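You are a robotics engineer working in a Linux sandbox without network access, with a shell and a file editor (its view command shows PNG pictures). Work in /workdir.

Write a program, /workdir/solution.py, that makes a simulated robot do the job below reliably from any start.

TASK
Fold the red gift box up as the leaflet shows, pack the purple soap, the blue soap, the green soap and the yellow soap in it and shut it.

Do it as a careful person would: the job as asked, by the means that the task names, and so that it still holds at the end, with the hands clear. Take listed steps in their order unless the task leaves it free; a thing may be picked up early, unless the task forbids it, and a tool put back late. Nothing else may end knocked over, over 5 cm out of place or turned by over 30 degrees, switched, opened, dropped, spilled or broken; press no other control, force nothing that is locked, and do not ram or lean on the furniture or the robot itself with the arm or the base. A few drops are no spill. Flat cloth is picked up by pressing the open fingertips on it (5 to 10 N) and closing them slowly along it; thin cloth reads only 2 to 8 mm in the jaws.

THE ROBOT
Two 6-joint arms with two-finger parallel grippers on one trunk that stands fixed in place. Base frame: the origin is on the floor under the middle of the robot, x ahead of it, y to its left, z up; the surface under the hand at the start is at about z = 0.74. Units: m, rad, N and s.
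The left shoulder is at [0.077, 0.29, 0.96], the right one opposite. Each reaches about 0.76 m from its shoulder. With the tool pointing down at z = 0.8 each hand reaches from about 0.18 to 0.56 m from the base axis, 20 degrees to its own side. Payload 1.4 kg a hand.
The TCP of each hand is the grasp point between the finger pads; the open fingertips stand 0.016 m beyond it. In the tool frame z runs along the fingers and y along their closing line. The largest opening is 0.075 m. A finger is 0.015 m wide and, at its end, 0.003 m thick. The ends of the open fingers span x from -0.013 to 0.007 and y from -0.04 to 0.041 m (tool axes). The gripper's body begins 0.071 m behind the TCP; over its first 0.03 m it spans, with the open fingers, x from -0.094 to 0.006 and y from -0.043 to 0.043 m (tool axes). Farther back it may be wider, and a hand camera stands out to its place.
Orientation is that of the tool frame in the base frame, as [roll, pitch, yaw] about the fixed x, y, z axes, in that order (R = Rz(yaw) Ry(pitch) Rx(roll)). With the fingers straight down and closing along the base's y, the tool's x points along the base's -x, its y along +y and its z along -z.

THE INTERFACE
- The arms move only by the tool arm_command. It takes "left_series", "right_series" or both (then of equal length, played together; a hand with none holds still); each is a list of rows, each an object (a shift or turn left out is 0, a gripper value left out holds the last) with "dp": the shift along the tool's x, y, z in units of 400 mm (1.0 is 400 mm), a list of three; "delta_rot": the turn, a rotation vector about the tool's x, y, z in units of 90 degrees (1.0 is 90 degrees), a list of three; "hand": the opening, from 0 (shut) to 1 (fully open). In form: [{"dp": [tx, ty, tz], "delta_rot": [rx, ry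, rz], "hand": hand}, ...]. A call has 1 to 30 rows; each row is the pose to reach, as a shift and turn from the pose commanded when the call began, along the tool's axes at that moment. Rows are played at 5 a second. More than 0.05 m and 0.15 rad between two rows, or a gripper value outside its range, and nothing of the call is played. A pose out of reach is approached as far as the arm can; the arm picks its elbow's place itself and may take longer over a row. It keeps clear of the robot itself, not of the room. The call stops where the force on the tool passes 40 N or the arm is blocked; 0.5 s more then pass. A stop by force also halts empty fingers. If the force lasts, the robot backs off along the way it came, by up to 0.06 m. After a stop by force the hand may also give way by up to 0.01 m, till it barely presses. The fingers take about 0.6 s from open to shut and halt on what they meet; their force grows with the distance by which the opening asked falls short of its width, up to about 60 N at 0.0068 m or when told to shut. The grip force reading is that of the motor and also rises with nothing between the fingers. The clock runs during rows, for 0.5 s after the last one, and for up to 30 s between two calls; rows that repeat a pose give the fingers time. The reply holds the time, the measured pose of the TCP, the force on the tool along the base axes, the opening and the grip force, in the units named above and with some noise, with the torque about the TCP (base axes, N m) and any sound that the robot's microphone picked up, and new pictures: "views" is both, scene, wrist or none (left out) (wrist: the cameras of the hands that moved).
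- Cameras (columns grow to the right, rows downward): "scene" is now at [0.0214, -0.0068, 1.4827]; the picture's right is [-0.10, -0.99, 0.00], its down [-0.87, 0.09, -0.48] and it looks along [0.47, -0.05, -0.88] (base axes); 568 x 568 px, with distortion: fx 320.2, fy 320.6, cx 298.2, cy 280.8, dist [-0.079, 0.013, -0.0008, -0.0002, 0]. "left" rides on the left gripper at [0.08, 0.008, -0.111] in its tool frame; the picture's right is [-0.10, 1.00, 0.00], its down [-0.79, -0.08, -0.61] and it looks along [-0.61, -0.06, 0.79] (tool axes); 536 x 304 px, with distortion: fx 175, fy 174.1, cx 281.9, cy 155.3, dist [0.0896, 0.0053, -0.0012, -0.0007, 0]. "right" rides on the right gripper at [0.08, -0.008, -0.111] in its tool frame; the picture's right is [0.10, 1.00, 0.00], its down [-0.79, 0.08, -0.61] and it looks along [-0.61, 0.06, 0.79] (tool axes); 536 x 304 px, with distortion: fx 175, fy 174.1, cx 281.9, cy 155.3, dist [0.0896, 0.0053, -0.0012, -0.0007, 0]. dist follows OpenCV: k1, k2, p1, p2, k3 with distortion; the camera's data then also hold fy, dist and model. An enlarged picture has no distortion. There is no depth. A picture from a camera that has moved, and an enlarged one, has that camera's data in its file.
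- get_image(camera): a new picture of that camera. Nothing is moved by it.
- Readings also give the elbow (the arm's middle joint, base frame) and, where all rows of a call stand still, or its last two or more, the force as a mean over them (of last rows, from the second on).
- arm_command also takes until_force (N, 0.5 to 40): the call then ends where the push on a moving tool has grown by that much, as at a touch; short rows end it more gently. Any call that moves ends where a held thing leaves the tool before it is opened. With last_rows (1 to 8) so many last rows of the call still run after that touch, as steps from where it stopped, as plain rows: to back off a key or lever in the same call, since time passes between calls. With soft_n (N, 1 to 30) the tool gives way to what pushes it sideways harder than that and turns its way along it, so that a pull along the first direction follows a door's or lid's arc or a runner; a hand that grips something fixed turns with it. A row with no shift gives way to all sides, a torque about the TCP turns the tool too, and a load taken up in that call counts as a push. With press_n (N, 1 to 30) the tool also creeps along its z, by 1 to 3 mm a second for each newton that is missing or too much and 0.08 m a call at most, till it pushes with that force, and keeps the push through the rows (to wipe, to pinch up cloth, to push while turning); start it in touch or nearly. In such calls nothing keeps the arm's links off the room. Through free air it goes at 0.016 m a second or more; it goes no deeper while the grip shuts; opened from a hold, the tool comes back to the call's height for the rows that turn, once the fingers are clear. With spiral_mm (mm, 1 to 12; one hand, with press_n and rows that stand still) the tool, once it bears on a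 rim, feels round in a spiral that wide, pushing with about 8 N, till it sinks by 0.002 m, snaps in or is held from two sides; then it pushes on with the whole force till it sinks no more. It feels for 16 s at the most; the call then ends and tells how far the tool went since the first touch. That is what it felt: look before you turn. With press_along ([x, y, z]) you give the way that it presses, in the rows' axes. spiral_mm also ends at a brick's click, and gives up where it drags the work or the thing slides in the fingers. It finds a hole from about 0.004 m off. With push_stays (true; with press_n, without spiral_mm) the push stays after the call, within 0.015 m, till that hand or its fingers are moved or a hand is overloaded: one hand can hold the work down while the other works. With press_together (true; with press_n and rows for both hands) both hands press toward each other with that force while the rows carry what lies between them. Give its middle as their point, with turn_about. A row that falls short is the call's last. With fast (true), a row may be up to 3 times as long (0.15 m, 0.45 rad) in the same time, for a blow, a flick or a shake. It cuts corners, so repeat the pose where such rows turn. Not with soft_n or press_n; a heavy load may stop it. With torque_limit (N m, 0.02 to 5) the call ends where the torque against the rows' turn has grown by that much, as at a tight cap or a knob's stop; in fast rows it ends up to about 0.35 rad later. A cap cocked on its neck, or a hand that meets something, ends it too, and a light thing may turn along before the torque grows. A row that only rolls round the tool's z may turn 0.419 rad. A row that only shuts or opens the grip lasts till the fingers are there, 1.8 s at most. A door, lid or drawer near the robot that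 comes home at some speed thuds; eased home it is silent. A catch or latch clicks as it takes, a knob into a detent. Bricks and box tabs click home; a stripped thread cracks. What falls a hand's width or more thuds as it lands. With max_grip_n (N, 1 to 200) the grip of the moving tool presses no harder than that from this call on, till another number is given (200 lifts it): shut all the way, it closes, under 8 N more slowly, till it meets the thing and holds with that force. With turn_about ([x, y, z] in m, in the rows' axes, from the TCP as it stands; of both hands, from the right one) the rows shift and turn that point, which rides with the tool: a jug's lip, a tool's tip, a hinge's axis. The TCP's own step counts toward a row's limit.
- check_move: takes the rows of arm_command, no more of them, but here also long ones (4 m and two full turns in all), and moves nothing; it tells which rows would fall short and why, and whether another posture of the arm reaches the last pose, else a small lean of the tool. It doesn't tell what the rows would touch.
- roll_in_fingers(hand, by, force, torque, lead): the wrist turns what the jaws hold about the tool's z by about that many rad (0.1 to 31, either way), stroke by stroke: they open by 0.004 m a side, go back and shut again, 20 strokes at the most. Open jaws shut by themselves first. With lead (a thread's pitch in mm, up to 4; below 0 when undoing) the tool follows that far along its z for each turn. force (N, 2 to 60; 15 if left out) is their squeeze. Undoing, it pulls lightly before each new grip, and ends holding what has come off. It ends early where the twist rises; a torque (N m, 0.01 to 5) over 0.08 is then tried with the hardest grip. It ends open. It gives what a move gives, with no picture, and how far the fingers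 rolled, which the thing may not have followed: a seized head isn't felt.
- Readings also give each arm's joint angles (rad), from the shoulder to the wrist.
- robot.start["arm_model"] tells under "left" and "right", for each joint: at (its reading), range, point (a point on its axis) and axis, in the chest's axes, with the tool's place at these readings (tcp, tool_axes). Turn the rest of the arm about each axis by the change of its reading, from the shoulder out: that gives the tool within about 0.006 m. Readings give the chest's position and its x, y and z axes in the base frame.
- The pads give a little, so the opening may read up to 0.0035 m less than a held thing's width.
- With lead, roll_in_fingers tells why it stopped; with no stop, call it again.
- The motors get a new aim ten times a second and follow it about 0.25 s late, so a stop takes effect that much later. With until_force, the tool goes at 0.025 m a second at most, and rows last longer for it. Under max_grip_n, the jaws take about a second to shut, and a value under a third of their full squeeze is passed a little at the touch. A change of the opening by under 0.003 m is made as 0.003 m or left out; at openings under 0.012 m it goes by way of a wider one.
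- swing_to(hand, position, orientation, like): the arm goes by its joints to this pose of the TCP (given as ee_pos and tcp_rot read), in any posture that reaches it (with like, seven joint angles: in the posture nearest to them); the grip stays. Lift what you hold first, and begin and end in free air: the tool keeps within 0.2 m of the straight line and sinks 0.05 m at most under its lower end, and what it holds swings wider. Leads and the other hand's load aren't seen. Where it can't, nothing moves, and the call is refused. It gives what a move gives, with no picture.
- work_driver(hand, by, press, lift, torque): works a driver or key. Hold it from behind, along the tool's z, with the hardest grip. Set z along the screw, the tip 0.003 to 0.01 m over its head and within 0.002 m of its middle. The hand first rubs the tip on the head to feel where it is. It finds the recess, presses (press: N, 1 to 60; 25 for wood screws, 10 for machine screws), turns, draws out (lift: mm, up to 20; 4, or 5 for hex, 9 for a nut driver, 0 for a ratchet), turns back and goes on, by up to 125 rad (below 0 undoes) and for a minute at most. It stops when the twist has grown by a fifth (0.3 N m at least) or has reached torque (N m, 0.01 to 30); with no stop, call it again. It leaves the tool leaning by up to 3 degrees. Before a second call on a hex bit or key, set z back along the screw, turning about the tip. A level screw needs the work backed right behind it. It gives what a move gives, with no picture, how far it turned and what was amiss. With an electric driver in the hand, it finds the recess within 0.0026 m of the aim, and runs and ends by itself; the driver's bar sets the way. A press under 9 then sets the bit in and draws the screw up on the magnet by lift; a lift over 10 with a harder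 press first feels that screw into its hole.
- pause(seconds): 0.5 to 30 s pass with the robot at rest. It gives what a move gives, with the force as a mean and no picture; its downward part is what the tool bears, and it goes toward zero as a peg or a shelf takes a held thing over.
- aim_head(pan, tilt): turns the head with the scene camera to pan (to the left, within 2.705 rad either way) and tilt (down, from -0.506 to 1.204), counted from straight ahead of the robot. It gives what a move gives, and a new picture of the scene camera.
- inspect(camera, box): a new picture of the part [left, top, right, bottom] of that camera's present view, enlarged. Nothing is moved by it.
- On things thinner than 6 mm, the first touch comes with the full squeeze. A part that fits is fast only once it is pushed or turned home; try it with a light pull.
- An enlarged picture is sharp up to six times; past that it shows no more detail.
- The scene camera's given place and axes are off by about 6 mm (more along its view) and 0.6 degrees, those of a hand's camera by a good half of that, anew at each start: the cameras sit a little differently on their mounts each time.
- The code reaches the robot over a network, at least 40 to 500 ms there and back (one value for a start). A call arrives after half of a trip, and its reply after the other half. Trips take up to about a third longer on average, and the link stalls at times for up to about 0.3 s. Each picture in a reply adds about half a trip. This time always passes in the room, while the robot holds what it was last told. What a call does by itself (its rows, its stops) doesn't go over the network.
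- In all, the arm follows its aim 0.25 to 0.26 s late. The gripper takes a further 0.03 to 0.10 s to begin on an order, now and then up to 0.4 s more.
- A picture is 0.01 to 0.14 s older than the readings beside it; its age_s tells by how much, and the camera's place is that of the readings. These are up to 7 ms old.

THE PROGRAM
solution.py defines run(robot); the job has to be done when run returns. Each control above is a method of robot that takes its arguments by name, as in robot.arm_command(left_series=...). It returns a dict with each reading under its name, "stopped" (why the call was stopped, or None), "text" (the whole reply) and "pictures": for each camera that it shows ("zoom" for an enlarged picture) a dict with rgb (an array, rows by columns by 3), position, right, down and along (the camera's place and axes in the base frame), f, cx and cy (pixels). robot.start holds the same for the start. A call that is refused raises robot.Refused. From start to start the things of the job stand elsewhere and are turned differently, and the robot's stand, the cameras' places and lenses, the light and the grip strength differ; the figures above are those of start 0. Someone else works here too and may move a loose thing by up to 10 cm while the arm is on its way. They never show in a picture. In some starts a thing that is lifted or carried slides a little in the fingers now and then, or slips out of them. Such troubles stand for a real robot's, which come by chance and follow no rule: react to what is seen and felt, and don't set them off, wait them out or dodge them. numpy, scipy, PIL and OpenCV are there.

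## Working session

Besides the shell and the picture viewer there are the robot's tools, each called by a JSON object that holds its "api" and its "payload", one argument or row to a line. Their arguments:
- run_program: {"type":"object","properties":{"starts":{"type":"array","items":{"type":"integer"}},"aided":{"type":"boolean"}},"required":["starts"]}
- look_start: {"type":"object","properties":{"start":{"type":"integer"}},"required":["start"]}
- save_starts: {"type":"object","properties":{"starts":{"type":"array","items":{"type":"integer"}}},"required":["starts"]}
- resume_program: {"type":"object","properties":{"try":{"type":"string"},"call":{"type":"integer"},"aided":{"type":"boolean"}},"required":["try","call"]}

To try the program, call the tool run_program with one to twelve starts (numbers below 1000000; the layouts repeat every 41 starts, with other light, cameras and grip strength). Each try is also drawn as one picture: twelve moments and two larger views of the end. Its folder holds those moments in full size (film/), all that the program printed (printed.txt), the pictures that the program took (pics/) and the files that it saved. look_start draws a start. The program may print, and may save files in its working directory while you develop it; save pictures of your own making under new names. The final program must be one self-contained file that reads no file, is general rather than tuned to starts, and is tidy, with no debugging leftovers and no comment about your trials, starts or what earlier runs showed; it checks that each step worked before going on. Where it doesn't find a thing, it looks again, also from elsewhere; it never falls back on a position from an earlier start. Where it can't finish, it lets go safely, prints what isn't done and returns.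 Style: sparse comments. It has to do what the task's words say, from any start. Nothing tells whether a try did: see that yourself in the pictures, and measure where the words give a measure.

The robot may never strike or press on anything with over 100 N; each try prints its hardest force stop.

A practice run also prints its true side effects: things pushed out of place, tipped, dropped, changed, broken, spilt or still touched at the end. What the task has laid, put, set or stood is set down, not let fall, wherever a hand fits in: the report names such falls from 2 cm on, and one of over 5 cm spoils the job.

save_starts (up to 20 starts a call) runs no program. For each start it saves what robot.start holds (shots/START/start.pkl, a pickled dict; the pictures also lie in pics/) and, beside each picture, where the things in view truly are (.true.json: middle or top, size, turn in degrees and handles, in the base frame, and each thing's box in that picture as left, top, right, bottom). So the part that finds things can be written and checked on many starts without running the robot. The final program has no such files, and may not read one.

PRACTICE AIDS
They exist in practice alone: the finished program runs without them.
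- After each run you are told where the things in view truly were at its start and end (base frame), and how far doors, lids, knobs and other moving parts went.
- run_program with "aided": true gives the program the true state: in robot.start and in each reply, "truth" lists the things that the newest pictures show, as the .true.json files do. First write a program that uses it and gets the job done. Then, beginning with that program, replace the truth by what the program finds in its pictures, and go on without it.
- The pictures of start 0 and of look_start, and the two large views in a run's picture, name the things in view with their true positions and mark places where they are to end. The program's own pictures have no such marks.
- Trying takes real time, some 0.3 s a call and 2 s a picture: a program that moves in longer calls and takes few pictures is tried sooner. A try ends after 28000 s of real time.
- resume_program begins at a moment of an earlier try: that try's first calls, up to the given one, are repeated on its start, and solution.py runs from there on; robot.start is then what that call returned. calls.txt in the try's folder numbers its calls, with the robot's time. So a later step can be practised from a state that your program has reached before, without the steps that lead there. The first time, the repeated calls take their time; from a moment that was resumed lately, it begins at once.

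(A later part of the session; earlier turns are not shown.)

```bash
cd /workdir && ls && ls dev runs | head -150 && cat dev/x_roll.py && cat dev/x_one.py && cat /tmp/dry_a.txt | tail -30
```

```text
__pycache__
dev
mk.py
old
pics
runs
shots
solution.py
src
start0
dev:
S.py
dry.py
ed.py
fake.py
harness.py
jobs.py
lay.pkl
lay.py
lg.sh
mont.py
obs.py
prise.py
probe.pkl
stub.py
t20.py
t21.py
t22.py
t23.py
t24.py
t25.py
t30.py
t31.py
t32.py
t33.py
t34.py
t40.py
t41.py
t50.py
t51.py
t52.py
t53.py
t54.py
t55.py
t56.py
t57.py
t58.py
t59.py
top.py
tows.py
v1.py
v2.py
v3.py
v4.py
v5.py
v6.py
x_arms.py
x_front.py
x_full.py
x_one.py
x_press.py
x_roll.py
x_run.py
x_seat.py
x_shut.py
x_shut2.py
x_sides.py

runs:
002_start1
005_start19
006_start19
007_start19
008_start4
009_start4
010_start4
011_start4
012_start4
013_start4
014_start34
015_start34
016_start34
017_start34
018_start0
018_start34
018_start4
019_start25
020_start34
021_start34
022_start34
023_start34
024_start34
025_start34
026_start34
027_start34
028_start26
029_start26
030_start26
031_start26
032_start26
033_start26
034_start26
035_start26
036_start26
037_start26
038_start26
039_start26
040_start26
041_start26
042_start26
043_start26
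044_start26
045_start26
046_start26
047_start26
048_start26
049_start26
050_start26
051_start26
052_start26
053_start26
054_start26
055_start26
056_start26
057_start26
058_start26
059_start26
060_start26
061_start26
062_start26
063_start26
064_start26
065_start26
066_start26
067_start26
068_start26
069_start1
069_start26
070_start0
070_start1
070_start14
070_start16
070_start26
070_start3
070_start4
070_start9
071_start26
072_start3
073_start0
073_start16
073_start26
073_start3
073_start4
073_start9
074_start0
074_start1
074_start14
074_start21
074_start26
074_start3
CHUNK=1; WATCH=3; ALSO=['side+','side-','front ear+','front ear-']
def MAIN(s): see_box(s); one(s,'inner')
@hook('latch',Stroke)
def _(old,k): raise Stopped
LOOK_AWAY=True
def one(s,n,seed=0):
    job=MAKERS[n](s.box.but(T=HOME),n,np.random.default_rng(seed)); sc,*way=best_way(s,job,s.box.place,s.room.soap_blocks(s.inside()),True); log('score',sc)
    if not way[0]:
        jobs={n:job}; job,way=get_ready(s,n,jobs,{n:(s.box,np.ones((1,3))*9),'shut':(s.box,np.ones((1,3))*9),'back':(s.box,np.ones((1,3))*9)})
    earlier={n:s.box.angles[n] for n in job.after}; perform(s,job,*way); see_box(s,earlier)
1 p1L p2L p3L drag[170,45] s T s f T f T f f b T b w w f l b PK2L PK1L PK0L PK3L shut OK | 295 55s
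32 p0L p1L hookR80/40 FAILED there is no way to fold the side+ | 24 34s
7 hookL80/40 p0L p1L p3L drag[170,135] s s f T f T f T f b T b w w T f l b PK2L PK3L PK1L PK0L shut OK | 308 61s
12 p2L p0L p3L p1L drag[145,90] s s T f f T f T f b b T w w f l b PK1L PK0L PK3L PK2L shut OK | 321 64s
0 p2R p1L p3L p0L drag[120,45] s s f T f T f f b b T w w f l b PK3L PK1L PK2R PK0L shut OK | 300 35s
25 hookL80/41 p2L p0L p1L drag[145,90] s T s f T f T f f b T b w w f l b PK3L PK2L PK1L PK0L T shut OK | 308 56s
29 p0L p3L drag[170,135] s T s f p1L p2L T f T f p1L f b b T w w f l b PK3L PK1L PK2L PK0L shut OK | 315 63s
16 p0L p1L p3L p2R p2L drag[145,135] s s f T f f f b T b w w f l b PK0L PK3L PK1L PK2L shut OK | 305 35s
34 p1L p0L p2R hookL80/64 p2L hookL80/40 p3R s T s f T f f f b T b p3L w T w f l b PK1L PK2L PK0L PK3L shut OK | 328 65s
3 p0L p2R hookL80/60 drag[170,45] s s f T f f f b T b w w f l b PK0L PK2L PK1L PK3L shut OK | 293 29s
40 p0L p2L hookL80/41 p3L drag[145,135] s s f T f T f f b p1L T hookL20/40 b p1L w w f l b PK3L PK2L PK0L PK1L shut OK | 325 43s
20 p1L p2L p3R p0R p0L s s f T f f f b T b w w f l b PK1L PK3L PK0L PK2L shut OK | 296 34s
15 p2L p0L p1L drag[145,0] s s f T f f f b T b w w f l b PK2L PK1L PK0L PK3L shut OK | 291 35s
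```

```bash
cd /workdir && wc src/* && cat src/h_strokes.py
```

```text
    95    288   2059 src/a_math.py
   153   1070   7026 src/b_arm.py
    91    539   3990 src/c_box.py
   111    591   4622 src/d_room.py
   113    664   5181 src/e_camera.py
   285   1997  15030 src/f_see.py
   171   1019   8949 src/g_rig.py
   536   4468  29449 src/h_strokes.py
   128    895   6747 src/i_plan.py
   159    935   7845 src/j_eyes.py
   249   1414  11630 src/k_fold.py
   326   2225  16903 src/l_soap.py
    74    362   2975 src/m_main.py
  2491  16467 122406 total
# Strokes are laid out for a box at HOME, each for many ways of holding the hand at once.
LEVEL, EVERY_WAY = EX + EY, EX + EY + UP


class Path:
    def __init__(self, liking, line=0):
        self.liking, self.line = liking, line + 0 * liking
        self.poses, self.loads, self.openings, self.boxes = [], [], [], []
        self.marks, self.steered, self.grips = {}, {}, {}

    def add(self, T, opening, box, force=(0, 0, 0), at=None, mark=None, times=1, steer=None, grip=None):
        """A pose, with the force that the hand is to exert there at the given point.
        Along the axes given by steer, the force is then adjusted till the hand is there."""
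        tip = T[:, :3, 3]
        force = force + 0 * tip
        if grip:
            self.grips[len(self.poses)] = grip
        self.poses += [T] * times
        self.loads += [np.c_[force, np.cross((tip if at is None else at) - tip, force)]] * times
        self.openings += [opening] * times
        self.boxes += [box] * times
        if mark:
            self.marks[len(self.poses)] = mark
        if steer is not None:
            self.steered[len(self.poses)] = steer

    def row_of(self, wanted):
        return next((row for row, mark in self.marks.items() if mark == wanted), None)

    def attitudes(self):
        return self.poses[:, len(self.boxes) // 2, :3, :3]

    def stack(self):
        self.poses, self.loads = np.stack(self.poses, 1), np.stack(self.loads, 1)
        self.openings = np.array(self.openings)
        return self

    def finish(self, moving, most, rng, allowed=True):
        """Drops the ways in which the hand would run into the table or the box."""
        self.stack()
        self.spare = np.where(allowed, 99.0, -1.0) + 0 * self.liking
        for i in spaced(len(self.boxes), 12):
            left = self.spare > 0
            P = hand_spheres(self.poses[left, i], self.openings[i])
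            spare = off_things(P, [TOP] + self.boxes[i].blocks(moving), True) / MM
            self.spare[left] = np.minimum(self.spare[left], spare * 3)
        keep = rng.permutation(np.flatnonzero(self.spare > 0))[:most]
        for name in ("poses", "loads", "spare", "liking", "line"):
            setattr(self, name, getattr(self, name)[keep])
        self.keys = key_steps(self.poses[:20], self.loads[:20]) if len(keep) else []
        return self


def spaced(n, most):
    return np.unique(np.linspace(0, n - 1, most).round().astype(int))


def key_steps(poses, loads):
    """The few steps that differ most from each other."""
    look = np.concatenate([poses[..., :3, 3], poses[..., :3, 2] * 0.2, poses[..., :3, 0] * 0.1, loads[..., :3] * 0.003], -1)
    unlike = np.linalg.norm(look[:, :, None] - look[:, None], axis=-1).mean(0)
    keys = list(np.unravel_index(np.argmax(unlike), unlike.shape))
    while len(keys) < 6 and unlike[keys].min(0).max() > 0.025:
        keys.append(np.argmax(unlike[keys].min(0)))
    return keys


class Job:
    """What one hand does to some panels while the other holds the box, and how they should stand after it."""

    def __init__(self, work, helper, moving, after):
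        self.work, self.helper, self.moving, self.after = work, helper, moving, after
        latch = work.row_of("latch")
        self.keys = np.unique([*work.keys, *helper.keys, *((latch, latch + 1) if latch else ())]).astype(int)
        self.corners = np.concatenate([work.boxes[i].corners() for i in spaced(len(work.boxes), 8)])


def leaning(rng, count, most):
    way, yaw = rng.uniform(0, 2 * np.pi, (2, count))
    lean = most * DEG * np.sqrt(rng.uniform(0, 1, count))
    return frame(np.c_[np.sin(lean) * np.cos(way), np.sin(lean) * np.sin(way), -np.cos(lean)],
                 np.c_[np.cos(yaw), np.sin(yaw), 0 * yaw])


def lean_of(R):
    return np.arccos(np.clip(-R[..., 2, 2], -1, 1)) / DEG


def astride(out, lean, tilt, flip):
    """A hand whose jaws close across a crease: its axes, the way to its outer finger, the way down its pads
    and the offset from the lowest corner of the fingertips to their middle."""
    lean = (lean + 0 * tilt)[:, None] * DEG
    down, across = -(UP * np.cos(lean) + out * np.sin(lean)), out * np.cos(lean) - UP * np.sin(lean)
    R = frame(down, flip[:, None] * np.cross(UP, out)) @ turn(tilt[:, None] * DEG * EY)
    return R, across, down, -down * 0.007 * np.abs(np.sin(tilt * DEG))[:, None]


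def finger_edges():
    up = np.arange(0, 67, 3.0)
    thick = np.interp(up, [0, 15, 30, 48, 66], [3, 6, 12, 20, 27])
    straight, slanted = 7 + up / 33, -7 - np.interp(up, [0, 15, 30, 66], [0, 14, 29, 62])
    return MM * np.concatenate([np.c_[x, y * thick, -up] for x, y in ((straight, 0), (straight, 1), (slanted, 0), (slanted, 0.8))])


ONE_FINGER = finger_edges()
SHUT_FINGERS = np.r_[ONE_FINGER, ONE_FINGER * [1, -1, 1]]


def against(box, name, T, points):
    """Brings the hand along the panel's normal until it touches the outer face. Returns poses and contacts."""
    F, (middle, half) = box.frames[name], EXTENT[name]
    local = inv(F) @ T
    P = points @ np.swapaxes(local[:, :3, :3], 1, 2) + local[:, None, :3, 3]
    height = np.where((np.abs(P[..., :2] - middle[:2, 3]) < half[:2]).all(-1), P[..., 2], P[..., 2] - 0.03)
    contact = P[np.arange(len(P)), np.argmax(height, 1)]
    depth = contact[:, 2:] + HALF_CARD
    return shifted(T, -depth * F[:3, 2]), apply(F, contact - depth * UP)


def resting(points, R):
    """Poses in which the lowest corner of the shut fingertips just touches these points."""
    return pose(points + UP * (np.abs(R[:, 2, :2]) @ [0.007, 0.003])[:, None], R)


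def pin(work, low, high, press, rng, across=EX):
    """Shut fingertips that hold the card on the table against the other hand's push.
    At a latch, they go to the top of the front wall in between."""
    latch, count = work.row_of("latch"), len(work.boxes)
    R = leaning(rng, 8000 if latch else 1600, 55)
    spot = np.c_[rng.uniform(low, high, (len(R), 2)) * MM, np.full(len(R), TABLE + 2 * HALF_CARD)]
    T = resting(spot, R)
    path = Path(-lean_of(R) / 20, spot @ across)
    felt = work.row_of("table") or min(work.steered)
    end = -np.sign(R[:, :1, 2]) * rng.uniform(0.05, 0.082, (len(R), 1))
    for i, (box, push) in enumerate(zip(work.boxes, work.loads[..., :3].sum(0) / max(1, len(work.loads)) * LEVEL)):
        if latch and i in (latch, latch + 1):
            height, force = (51.5, 22) if i == latch else (74, 0)
            path.add(resting(box.point(0, -84, height) + end * EX, R), 0, box, -force * UP)
            continue
        first, last = (0, count) if not latch else (0, latch) if i < latch else (latch + 2, count)
        early = min(i - first, 1.7 * (last - 1 - i))
        height, force = np.interp(early, [0, 1, 2, 3], [0.04, 0.012, 0.003, 0]), np.interp(early, [2, 3, 5], [0, 5, press])
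        force = min(force, np.interp(i, [felt - 1, felt + 2], [6, press]))
        path.add(shifted(T, height * UP), 0, box, -force * UP - push * max(0, 1 - 6 / (np.linalg.norm(push) + 1e-6)))
    if not latch:
        return path.finish((), 450, rng)
    crosswise, slope = np.abs(R[:, 1, 0]), -R[:, 2, 0] * np.sign(R[:, 1, 0])
    path.liking += 6 * (crosswise - 1) - 8 * np.abs(slope)
    return path.finish((), 900, rng, (crosswise > 0.45) & (-0.2 < slope) & (slope < 0.4))


TILTS = (-40, -30, -20, -10, 0, 10, 20, 30, 40)


def seat(path, T, opening, box, out, at, squeeze, feels):
    """Brings the outer fingertip down beside a panel, feels for the table, and slides it against the edge."""
    outside = shifted(T, 0.007 * out)
    path.add(shifted(outside, 0.04 * UP + 0.008 * out), opening, box, times=1 if path.poses else 3)
    path.add(shifted(outside, 0.012 * UP + 0.002 * out), opening, box)
    path.add(shifted(outside, 0.005 * UP), opening, box, steer=EVERY_WAY)
    for force in feels:
        path.add(outside, opening, box, -force * UP, at, "table", 2)
    for down, inward in ((5, 0.5), (4, 1), (3, 1.1)):
        path.add(T, opening, box, -down * UP * bool(feels) - inward * squeeze * out, at)


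def prise(path, box, names, edge_on_panel, out, tilt, flip):
    """A flat panel is too stiff for friction alone. So the inner fingertip bears on the card beside it,
    the jaws squeeze its edge, and the hand rolls it up."""
    edge = apply(box.but(dict.fromkeys(names, 0)).frames[names[-1]], edge_on_panel)
    shares, goal, heel = ([1], 27, 0.018) if len(names) == 1 else ([0, 0.57, 0.43], 57, 0.023)
    span = edge_on_panel[0, 0] + heel
    heel = edge - span * out + 2 * HALF_CARD * UP

    def held(outer, lean, opening):
        R, across, _, rise = astride(out, lean, tilt, flip)
        return pose(outer - across * opening / 2 + rise, R)

    def row(T, opening, X, on_heel, on_edge, **more):
        down = on_heel + on_edge
        path.add(T, opening, X, -down * UP - 9 * out, heel + (edge - heel) * on_edge / down, **more)

    seat(path, held(edge, 7, span), span, box, out, edge, 8, (4, 13))
    row(held(edge, 4.8, span), span, box, 3, 4)
    row(held(edge, 2.6, span), span, box, 7, 4, mark="press")
    row(held(edge, 2.6, span), span, box, 17, 3, mark="press")
    row(held(edge, 2.6, span), span - 0.012, box, 17, 3, mark="press", times=10, grip=18)
    for angle in (0.5, 3, *range(7, goal + 1, 5)):
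        X = box.but(zip(names, angle * np.array(shares)))
        outer = apply(X.frames[names[-1]], edge_on_panel)
        line = (outer - heel)[0]
        T = held(outer, -np.arctan2(line[2], line @ out) / DEG, np.linalg.norm(line))
        row(T, span - 0.012 - 0.008 * (angle > 32), X, 19, -min(6, angle / 2.5) * shares[-1] ** 0.5,
            mark="press" if angle in (12, 32) else None)
    T = held(edge + UP * 0.02 + 0.004 * out, -8, span + 0.006)
    path.add(T, span + 0.007, X, times=2, grip=200)
    path.add(shifted(T, 0.015 * UP + 0.004 * out), span + 0.007, box)


def lever(box, names, length, angles, moment, leans, alongs, rng, finish):
    """The outer pad, pressed against a panel's free edge, lifts it by friction and folds it over."""
    name, out = names[-1], np.cross(box.frames[names[0]][:3, 1], UP)
    flip, which, tilt, along = every((1, -1), range(len(leans)), TILTS, alongs)
    first, last = np.array(leans, float)[which.astype(int)].T
    edge_on_panel = MM * np.c_[length + 0 * along, along, -1.5 + 0 * along]
    line = apply(box.frames[name], edge_on_panel) @ np.cross(UP, out)
    path = Path(-np.abs(first - 12) / 6 - np.abs(tilt) / 14 - np.abs(along - np.mean(alongs)) / 40, line)
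    if apply(box.frames[name], edge_on_panel[0])[2] < TABLE + 0.007:
        prise(path, box, names, edge_on_panel, out, tilt, flip)
    start, top = sum(angles[0]), max(sum(angles[-1]), 100)
    squeeze, steps = np.interp(start, [0, 7, 40], [9, 7, 2]), []
    for state in angles:
        X, angle = box.but(zip(names, state)), sum(state)
        F = X.frames[name]
        R, across, down, rise = astride(out, first + (last - first) * max(0, angle - 60) / (top - 60), tilt, flip)
        opening = np.interp(angle, [30, 80], [0.05, 0.03])
        edge = apply(F, edge_on_panel)
        if not steps:
            below = min(0.014, edge[0, 2] - TABLE)
        depth = np.interp(angle - start, [25, 60], [below, 0.012]) if start > 3 else below
        on_edge = (across @ F[:3, 0] > 0)[:, None]
        tip = edge + depth * np.where(on_edge, down, -F[:3, 0])
        at = np.where(on_edge, edge, tip)
        push = moment(angle) / ((at - F[:3, 3]) @ F[:3, :1]) * min(1, (angle - start) / (14 + 0.5 * start))
        force = push * F[:3, 2] - np.interp(angle - start, [20, 60], [squeeze, 1 if start > 3 else 6]) * F[:3, 0]
        steps.append((pose(tip - across * opening / 2 + rise, R), opening, X, force, at))
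    T, opening, X, _, at = steps[0]
    seat(path, T, opening, X, out, at, squeeze, (4, 13) if start < 3 else (5,) if below < 0.014 else ())
    for down in (2, 0.6):
        path.add(T, opening, X, -down * UP - 1.1 * squeeze * out, at)
    check = start < 30
    for state, step in zip(angles[1:], steps[1:]):
        if check and sum(state) >= start + 21:
            path.add(*step, "held", steer=UP)
            check = False
        elif sum(state) > start + 30 and start > 3:
            path.add(*step, "deepest" if state is angles[-1] else None, steer=EVERY_WAY)
        else:
            path.add(*step)
    for T, opening, X, _, _ in steps[::-1][:finish]:
        path.add(T, opening, X)
    path.add(shifted(T, 0.025 * UP + 0.008 * out), opening, X)
    path.add(shifted(T, 0.045 * UP + 0.012 * out), opening, X, times=3)
    return path.finish(names, 250, rng)


def rising(start, goal):
    start = start if start >= 9 else 7
    early = [start + a for a in (0, 2, 5, 9, 15, 21, 28, 35) if start + a < goal and (start < 30 or a % 15 == 0)]
    return [(a,) for a in early + [a for a in (55, 70, 85, 100, 114, 127, 138, 148, 162) if early[-1] + 5 < a < goal - 5] + [goal]]


LEANS = (15, 0), (8, 0), (8, -10)


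def fold_side(box, name, rng):
    def moment(angle):
        return np.interp(angle, [25, 60, 130, 138, 146, 155], [0.26, 0.13, 0.2, 0.36, 0.55, 0.62])

    work = lever(box, [name], 48.2, rising(box.angles[name], 157), moment, LEANS, (-35, 0, 35), rng, 7)
    after = {name: 86, "front ear" + name[-1]: -32, "back ear" + name[-1]: -32}
    return Job(work, pin(work, (-40, -55), (40, 55), 17, rng, box.frames[name][:3, 1]), [name], after)


def fold_wing(box, name, rng):
    def moment(angle):
        return np.interp(angle, [25, 60, 160, 172], [0.22, 0.12, 0.2, 0.35])

    alongs = np.sign(FLAT[name][1, 1]) * np.array([-8, 14, 36])
    work = lever(box, [name], 40, rising(box.angles[name], 172), moment, LEANS, alongs, rng, 7)
    return Job(work, pin(work, (-45, 190), (45, 275), 17, rng, box.frames[name][:3, 1]), [name], {name: 96})


def fold_flap(box, name, rng):
    def moment(angle):
        return np.interp(angle, [25, 60], [0.22, 0.12])

    work = lever(box, [name], 38.8, rising(box.angles[name], 122), moment, LEANS, (-30, 0, 30), rng, 4)
    return Job(work, pin(work, (-50, 145), (50, 240), 17, rng, -EX), [name], {name: 68})


def raise_front(box, name, rng):
    names = ["front", "rim", "inner"]
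    now = np.array([box.angles[n] for n in names])
    way = np.array([(0, 0, 0), (1, 1, 1), (2, 2, 2), (4, 4, 4), (8, 8, 7), (12, 13, 10), (18, 20, 12), (27, 26, 12),
                    (42, 30, 11), (57, 32, 10), (72, 32, 10), (84, 32, 10)])
    way = list(way + np.linspace(1, 0, len(way))[:, None] * (now if now @ [2, 1, 1] > 9 else [0, 7, 4]))
    work = lever(box, names, 44.6, way, lambda angle: 0.12, ((15, 0), (8, 0), (8, -15)), (-18, 0, 18), rng, 4)
    return Job(work, pin(work, (-42, -10), (42, 70), 17, rng), names, {"front": 38, "rim": 25, "inner": 5})


def roll_front(box, name, rng):
    """The inner finger rolls the wall's top over the ears; then both fingers take the double wall."""
    names = ["front", "rim", "inner"]
    flip, lean, tilt, along = every((1, -1), (-8, 0, 10), TILTS, (-46, -23, 0, 23, 46))
    path = Path(-np.abs(lean) / 8 - np.abs(tilt) / 16)
    now = np.array([box.angles[n] for n in names])
    # Three angles, how far from its crease the inner wall is touched, the opening and the push.
    way = [(0, 0, 0, 34, 60, 0), ((now[0] + 88) / 2, 0, 0, 34, 60, 1), (89, 20, 14, 34, 60, 2), (90, 30, 32, 33, 60, 3),
           (90, 38, 48, 32, 60, 4), (90, 44, 64, 32, 55, 4.5), (90, 49, 80, 32, 48, 4.5), (90, 53, 98, 34, 35, 4)]
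    for *state, reach, opening, push in way:
        state = np.maximum(state, now)
        X, opening = box.but(zip(names, state)), opening * MM
        F = X.frames["inner"]
        R, across, _, rise = astride(-EY, lean * np.interp(sum(state[1:]), [90, 140], [1, 0]), tilt, flip)
        T = pose(apply(F, MM * np.c_[reach + 0 * along, along, 0 * along]) + across * opening / 2 + rise, R)
        inward = np.c_[np.ones(len(R)), -np.sign(dot(R[..., 1], across)), np.ones(len(R))]
        T, at = against(X, "inner", T, (ONE_FINGER + EY * opening / 2) * inward[:, None])
        if not path.poses:
            path.add(shifted(T, 0.04 * UP - 0.02 * EY), opening, X, times=3)
            path.add(shifted(T, -0.008 * EY - 0.012 * F[:3, 2]), opening, X, times=2, steer=EVERY_WAY)
        path.add(T, opening, X, push * F[:3, 2], at)
    X = box.but(zip(names, (90, 90, 90)))
    for opening, height, times, grip in ((27, 17, 2, None), (20, 15, 2, None), (14, 15, 2, None), (0, 15, 7, 8)):
        T = pose(X.point(0, max(opening, 9.6) / 2 - 88, height) + along[:, None] * MM * F[:3, 1] + rise, R)
        path.add(T, opening * MM, X, times=times, grip=grip)
    path.add(T, 0, X, -3 * UP, mark="latch", times=5)
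    path.add(T, 0, X, -3 * UP, times=7)
    path.add(T, 0.034, X, times=3, grip=200)
    for height in (0.02, 0.045, 0.065, 0.065, 0.065):
        path.add(shifted(T, height * UP), 0.034, X)
    work = path.finish(names + ["front ear+", "front ear-"], 250, rng)
    helper = pin(work, (-65, 10), (65, 70), 17, rng, 0 * EX)
    return Job(work, helper, names, {"front": 89.4, "rim": 80, "inner": 100, "front ear+": 90, "front ear-": 90,
                                     "side+": 89, "side-": 89})


def sweep(box, name, middle, swing):
    """The steps of shut fingers round an ear, and for which ways of holding them only their tips will touch it.
    Until the sides are locked, the touch has to be low down."""
    front = name.startswith("front")
    goal, height = (145, -0.01) if front else (176, 0.004)
    start, steps, sure = box.angles[name], [], True
    for share in np.linspace(0, 1, 15):
        angle = start + (goal - start) * share
        X = box.but({name: angle})
        F, R = X.frames[name], turn(swing * (share - 0.5)) @ middle
        axes = F[:3, :3] * [1, np.sign(F[2, 1]), 1]
        along, up, ahead = np.moveaxis(SHUT_FINGERS @ np.swapaxes(R, 1, 2) @ axes, -1, 0)
        tips = (SHUT_FINGERS[:, 2] > -0.022) & (up < 0.012)
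        lead = np.where(tips, ahead, -1).max(1, keepdims=True)
        weight = tips * np.exp((ahead - lead) / 0.003)
        radius = 0.039 - (weight * along).sum(1, keepdims=True) / weight.sum(1, keepdims=True)
        overhang = (-0.05 if front and angle < 50 else 0.55) * np.maximum(up - 0.007, 0)
        sure &= ~(~tips & (along + radius < 0.066) & (up + height < 0.029) & (ahead > lead + overhang)).any(1)
        T = pose(F[:3, 3] + np.c_[radius, height + 0 * lead, -HALF_CARD - lead] @ axes.T, R)
        push = np.interp(angle, [130, 175], [1.8, 3.4]) * min(1, (angle - start) / 20)
        steps.append((T, 0, X, push * F[:3, 2], F[:3, 3] + axes @ [0.039, height, -HALF_CARD]))
    return steps, sure


def fold_ear(box, name, rng):
    front, ways = name.startswith("front"), []
    for batch in range(14 if front else 3):
        middle = leaning(rng, 2500, 50)
        swing = rng.normal(0, [0.2, 0.2, 0.7], (len(middle), 3)) * (rng.uniform(size=(len(middle), 1)) < 0.7)
        sure = sweep(box, name, middle, swing)[1]
        ways.append((middle[sure], swing[sure]))
    middle, swing = map(np.concatenate, zip(*ways))
    steps = sweep(box, name, middle, swing)[0]
    path = Path(-np.linalg.norm(swing, axis=1) - lean_of(middle) / 25)
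    outside = shifted(steps[0][0], -0.009 * box.frames[name][:3, 2])
    for up in (0.05, 0.03, 0.012, 0.004, 0):
        path.add(shifted(outside, up * UP), 0, box, steer=None if up else EVERY_WAY)
    for i, step in enumerate(steps):
        path.add(*step, "deepest" if step is steps[-1] else None, steer=LEVEL if i > 6 and i % 2 == 0 else None)
    for (T, _, X, _, _), up in zip(steps[-2::-1], (0, 0, 0, 0.005, 0.02, 0.05)):
        path.add(shifted(T, up * UP), 0, X, times=3 if up == 0.05 else 1)
    work = path.finish([name], 250, rng)
    return Job(work, pin(work, (-65, -60), (65, 60), 12, rng, 0 * EX), [name], {name: 77 if front else 96})


def raise_lid(box, name, rng):
    """The outer pad lifts the lid by its flap and swings it up."""
    flip, first, tilt, along = every((1, -1), (32, 24), TILTS, (-30, 0, 30))
    path = Path((first - 32) / 4 - np.abs(tilt) / 14 - np.abs(along) / 30, -along * MM)
    back, lid = box.angles["back"], box.angles["lid"]
    start, steps = back + lid, []
    for gain in [g for g in (0, 4, 10, 18, 27, 36, 46, 57, 68, 79, 90) if g == 0 or start + g <= 94]:
        X = box.but({"back": back + 0.1 * gain, "lid": lid + 0.9 * gain})
        F, angle = X.frames["lid"], start + gain
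        R, across, down, rise = astride(EY, first + np.interp(angle, [60, 110], [0, -6]), tilt, flip)
        edge = apply(F, MM * np.c_[164.5 + 0 * along, along, -1.5 + 0 * along])
        depth = max(np.interp(angle, [30, 68], [-0.006, 0.025]), min(0.02, 0.2 * np.sin(start * DEG) - 0.006))
        on_edge = (across @ F[:3, 0] > 0)[:, None]
        tip = edge + depth * np.where(on_edge, down, -F[:3, 0])
        force = 1.2 * min(1, gain / 14) * F[:3, 2] - np.interp(angle, [30, 60], [5, 0]) * F[:3, 0]
        steps.append((pose(tip - across * 0.036 + rise, R), 0.072, X, force, np.where(on_edge, edge, tip)))
        if gain == 0:
            slide = down
    T, opening, X, force, at = steps[0]
    for up in (0.055, 0.03, 0.012, 0.004, 0):
        path.add(shifted(T, 0.01 * EY - up * slide), opening, X, steer=None if up else EVERY_WAY)
    for share in (0.2, 0.6, 1):
        path.add(T, opening, X, share * force, at)
    for step in steps[1:]:
        path.add(*step)
    for T, opening, X, _, _ in [s for s in steps[::-1] if s[2].angles["back"] + s[2].angles["lid"] > 33]:
        path.add(T, opening, X)
    path.add(shifted(T, 0.025 * EY + 0.02 * UP), opening, X)
    path.add(shifted(T, 0.035 * EY + 0.06 * UP), opening, X, times=2)
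    work = path.finish(["lid", "flap"], 250, rng)
    return Job(work, pin(work, (-50, -55), (50, 40), 14, rng, -EX), ["lid", "flap"], {"lid": 31, "back": 2})


def behind_lid(box, at, lean, tilt, along, flip):
    """Shut fingers whose tips touch the lid's outer face so far up it, and where they touch."""
    F, R = box.frames["lid"], astride(EY, lean, tilt, flip)[0]
    touch = apply(F, MM * np.c_[at + 0 * along, along, -1.5 + 0 * along])
    ends = SHUT_FINGERS[SHUT_FINGERS[:, 2] == 0] @ np.swapaxes(R, 1, 2)
    return pose(touch - (ends @ F[:3, 2]).max(1)[:, None] * F[:3, 2], R), touch


def get_under_lid(path, box, peak, *hand):
    """The fingertips lift the lid to a peak angle, so that its edge doesn't catch on the hand behind them."""
    back, start = box.angles["back"], box.angles["back"] + box.angles["lid"]
    T = behind_lid(box, 148, *hand)[0]
    path.add(shifted(T, 0.04 * EY), 0, box, times=3)
    for angle in np.linspace(start, max(peak, start), 7):
        X = box.but({"lid": angle - back})
        at = np.interp(angle, [55, 75, 104], [148, 122, 80])
        T, touch = behind_lid(X, at, *hand)
        path.add(T, 0, X, min(1, (angle - start) / 40) * 170 / at * X.frames["lid"][:3, 2], touch)


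def wedge(box, lean, tilt, along, flip):
    """Shut fingers whose tips have got under the back wall's top edge, and where they touch it."""
    R, across, _, rise = astride(EY, lean, tilt, flip)
    edge = apply(box.frames["back"], MM * np.c_[48 + 0 * along, along, -1.5 + 0 * along])
    depth = min(0.008, edge[0, 2] - TABLE - 0.0055)
    return pose(edge - depth * (EY + UP) + across * 0.003 + rise, R), edge


def raise_back(box, name, rng):
    """Shut fingers wedge under the raised lid and push the back wall up by its top edge."""
    flip, lean, tilt, along = every((1, -1), (56, 50), TILTS, (-40, -20, 0, 20, 40))
    path = Path((lean - 56) / 3 - np.abs(tilt) / 14 - np.abs(along) / 30, -along * MM)
    start, steps = box.angles["back"], []
    for gain in [g for g in (0, 3, 6, 10, 15, 22, 30, 39, 48, 56, 62) if g == 0 or start + g <= 66]:
        back = start + gain
        X = box.but({"back": back, "lid": max(74 - back, box.angles["lid"], 42)})
        T, at = wedge(X, lean, tilt, along, flip)
        push = np.interp(gain, [0, 10], [0.3, 1]) * np.interp(back, [25, 40, 60], [8, 5, 4])
        slope = np.interp(back, [5, 10, 16, 35, 60], [-15, 12, 38, 36, 15]) * DEG
        steps.append((T, 0, X, push * (UP * np.sin(slope) - EY * np.cos(slope)), at))
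    T, _, X, _, _ = steps[0]
    if start < 25:
        T = resting(T[:, :3, 3] * LEVEL + TABLE * UP, T[:, :3, :3])
    get_under_lid(path, box, 104, lean, tilt, along, flip)
    path.steered[len(path.poses)] = LEVEL
    path.add(shifted(T, 0.012 * EY + 0.05 * UP), 0, X)
    path.add(shifted(T, 0.025 * EY + 0.02 * UP), 0, X)
    path.add(shifted(T, 0.025 * EY + 0.004 * UP), 0, X, steer=EVERY_WAY)
    if start < 25:
        path.add(shifted(T, 0.02 * EY), 0, X, -4 * UP, mark="table", times=2)
    path.add(shifted(T, 0.018 * EY), 0, X)
    path.add(shifted(T, 0.008 * EY), 0, X)
    for step in steps:
        path.add(*step, "deepest" if step is steps[-1] else None, steer=EVERY_WAY if step is steps[-1] else None)
    for T, _, X, _, _ in [s for s in steps[::-1] if s[2].angles["back"] > 25] or steps:
        path.add(T, 0, X)
    for out, up in ((0.02, 0), (0.045, 0.01), (0.07, 0.03), (0.07, 0.03)):
        path.add(shifted(T, out * EY + up * UP), 0, X)
    work = path.finish(["lid", "back"], 250, rng)
    return Job(work, pin(work, (-55, -25), (55, 35), 17, rng, -EX), ["back", "lid"], {"back": 25, "lid": 42})


def shut_lid(box, name, rng):
    """One hand stands the back wall up by its top edge and slides on up the lid, bearing it down.
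    The other backs the front wall and then pushes the flap in behind it."""
    names = ["back", "lid", "flap"]
    flip, first, last, tilt, along = every((1, -1), (56, 48), (12, 26, 40), TILTS, (-20, 0, 20))
    work = Path((first - 56) / 4 - np.abs(last - 26) / 14 - np.abs(tilt) / 14 - np.abs(along) / 15)
    back, lid = min(box.angles["back"], 60), min(box.angles["lid"], 50)

    def bear(back, lid, at, push, pull=0.0, away=0, flap=box.angles["flap"], **more):
        """The fingertips so far up the lid, pushing against it and pulling along it."""
        X = box.but({"back": back, "lid": lid, "flap": flap})
        T, touch = behind_lid(X, at, first + (last - first) * np.clip((at - 15) / 75, 0, 1), tilt, along, flip)
        work.add(shifted(T, away * np.ones(3)), 0, X, X.frames["lid"][:3, :3] @ [pull, 0, push], touch, **more)

    if back + lid < 55:
        get_under_lid(work, box, 70, first, tilt, along, flip)
    else:
        bear(back, lid, 3, 0, away=0.08 * EY + 0.012 * UP)
    bear(back, lid, 3, 0, away=0.04 * EY + 0.008 * UP)
    bear(back, lid, 3, 0, away=0.012 * EY, steer=EVERY_WAY)
    for share, at in ((0, 3), (0.2, 3), (0.4, 3), (0.6, 3), (0.78, 4), (0.92, 6), (1, 9)):
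        bear(back + (90 - back) * share, lid + 4 * share, at, 1 + 3.2 * share ** 0.5, share)
    # A crease that has been bent before gives sooner.
    soft = np.clip((lid - 15) / 28, 0, 1)
    for at, early, late in ((15, 0.4, 0.08), (22, 0.55, 0.13), (30, 0.7, 0.2), (40, 0.82, 0.28), (52, 0.92, 0.4),
                            (66, 0.97, 0.6), (82, 1, 0.8), (100, 1, 1)):
        push = min(4.5, (150 - 50 * soft) / at + 0.5)
        bear(90, lid + (69 - lid) * (late + (early - late) * soft), at, push, 0.6 * push)
    bear(90, 69, 100, 1.3, 1, mark="deepest", steer=EVERY_WAY)
    backing = len(work.poses)
    for push, flap in ((1.3, 60), (1.3, 60), (1.3, 60), (1.3, 60), (1.3, 60), (1.8, 80), (2.6, 100), (3, 110), (3, 110)):
        bear(90, 69, 100, push, push / 2, flap=flap)
    for lid, push in ((73, 5), (77, 6), (81, 6), (84, 6), (84, 5), (84, 4), (84, 4), (88, 5), (91, 7), (91, 9), (91, 9)):
        bear(90, lid, 100, push, 0.3 * push, flap=186 - lid)
    for away in (0, 0.01 * UP, 0.02 * EY + 0.05 * UP):
        bear(90, 90, 100, 0, away=away, flap=90)

    horn = leaning(rng, 8000, 48)
    P = SHUT_FINGERS @ np.swapaxes(horn, 1, 2)
    P -= P[..., 2].min(1)[:, None, None] * UP
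    lead = [np.where(np.abs(P[..., 2] - z) < 0.004, P[..., 1], -1).max(1) for z in (0.003, 0.02, 0.038)]
    horn = horn[np.all([(-0.25 < slope) & (slope < 0) for slope in np.diff(lead, axis=0) / 0.0175], 0)]
    stop = turn([25 * DEG, 0, 0]) @ horn
    helper = Path(-np.abs(np.arcsin(horn[:, 0, 2])) * 4)

    def guide(R, y, z, push=0.0, above=0):
        P = SHUT_FINGERS[SHUT_FINGERS[:, 2] == 0] @ np.swapaxes(R, 1, 2)
        tip = box.point(0, y, z) - np.c_[np.zeros(len(R)), P[..., 1].max(1), P[..., 2].min(1)]
        helper.add(pose(tip, R), 0, work.boxes[len(helper.poses)], push * EY, tip + above * MM * UP)

    for y, z in ((-115, 50), (-100, 34), (-90, 32)):
        guide(stop, y, z)
    while len(helper.poses) < backing:
        guide(stop, -88.5, 32, max(0, -0.7 * work.loads[len(helper.poses)][0, 1] - 0.5))
    guide(stop, -105, 36)
    guide(stop, -120, 58)
    for y, push in ((-122, 0), (-108, 0), (-95, 0), (-84, 1.5), (-72, 3.5), (-64, 5), (-64, 5)):
        guide(horn, y, 57, push, 15)
    for y, push in ((-67, 5), (-70, 5), (-73, 5), (-75, 3), (-85, 0), (-105, 0)):
        guide(horn, y, 57, push, 5)
    while len(helper.poses) < len(work.poses):
        guide(horn, -120, 70)
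    return Job(work.finish(names, 250, rng), helper.finish(["flap", "lid"], 350, rng), names,
               {"back": 87.5, "lid": 94, "flap": 86})


STAGES = [(fold_side, ("side+", "side-")), (fold_ear, ("front ear+", "front ear-")), (raise_front, ("front",)),
          (roll_front, ("inner",)), (fold_ear, ("back ear+", "back ear-")), (fold_wing, ("wing+", "wing-")),
          (fold_flap, ("flap",)), (raise_lid, ("lid",)), (raise_back, ("back",)), (shut_lid, ("shut",))]
```

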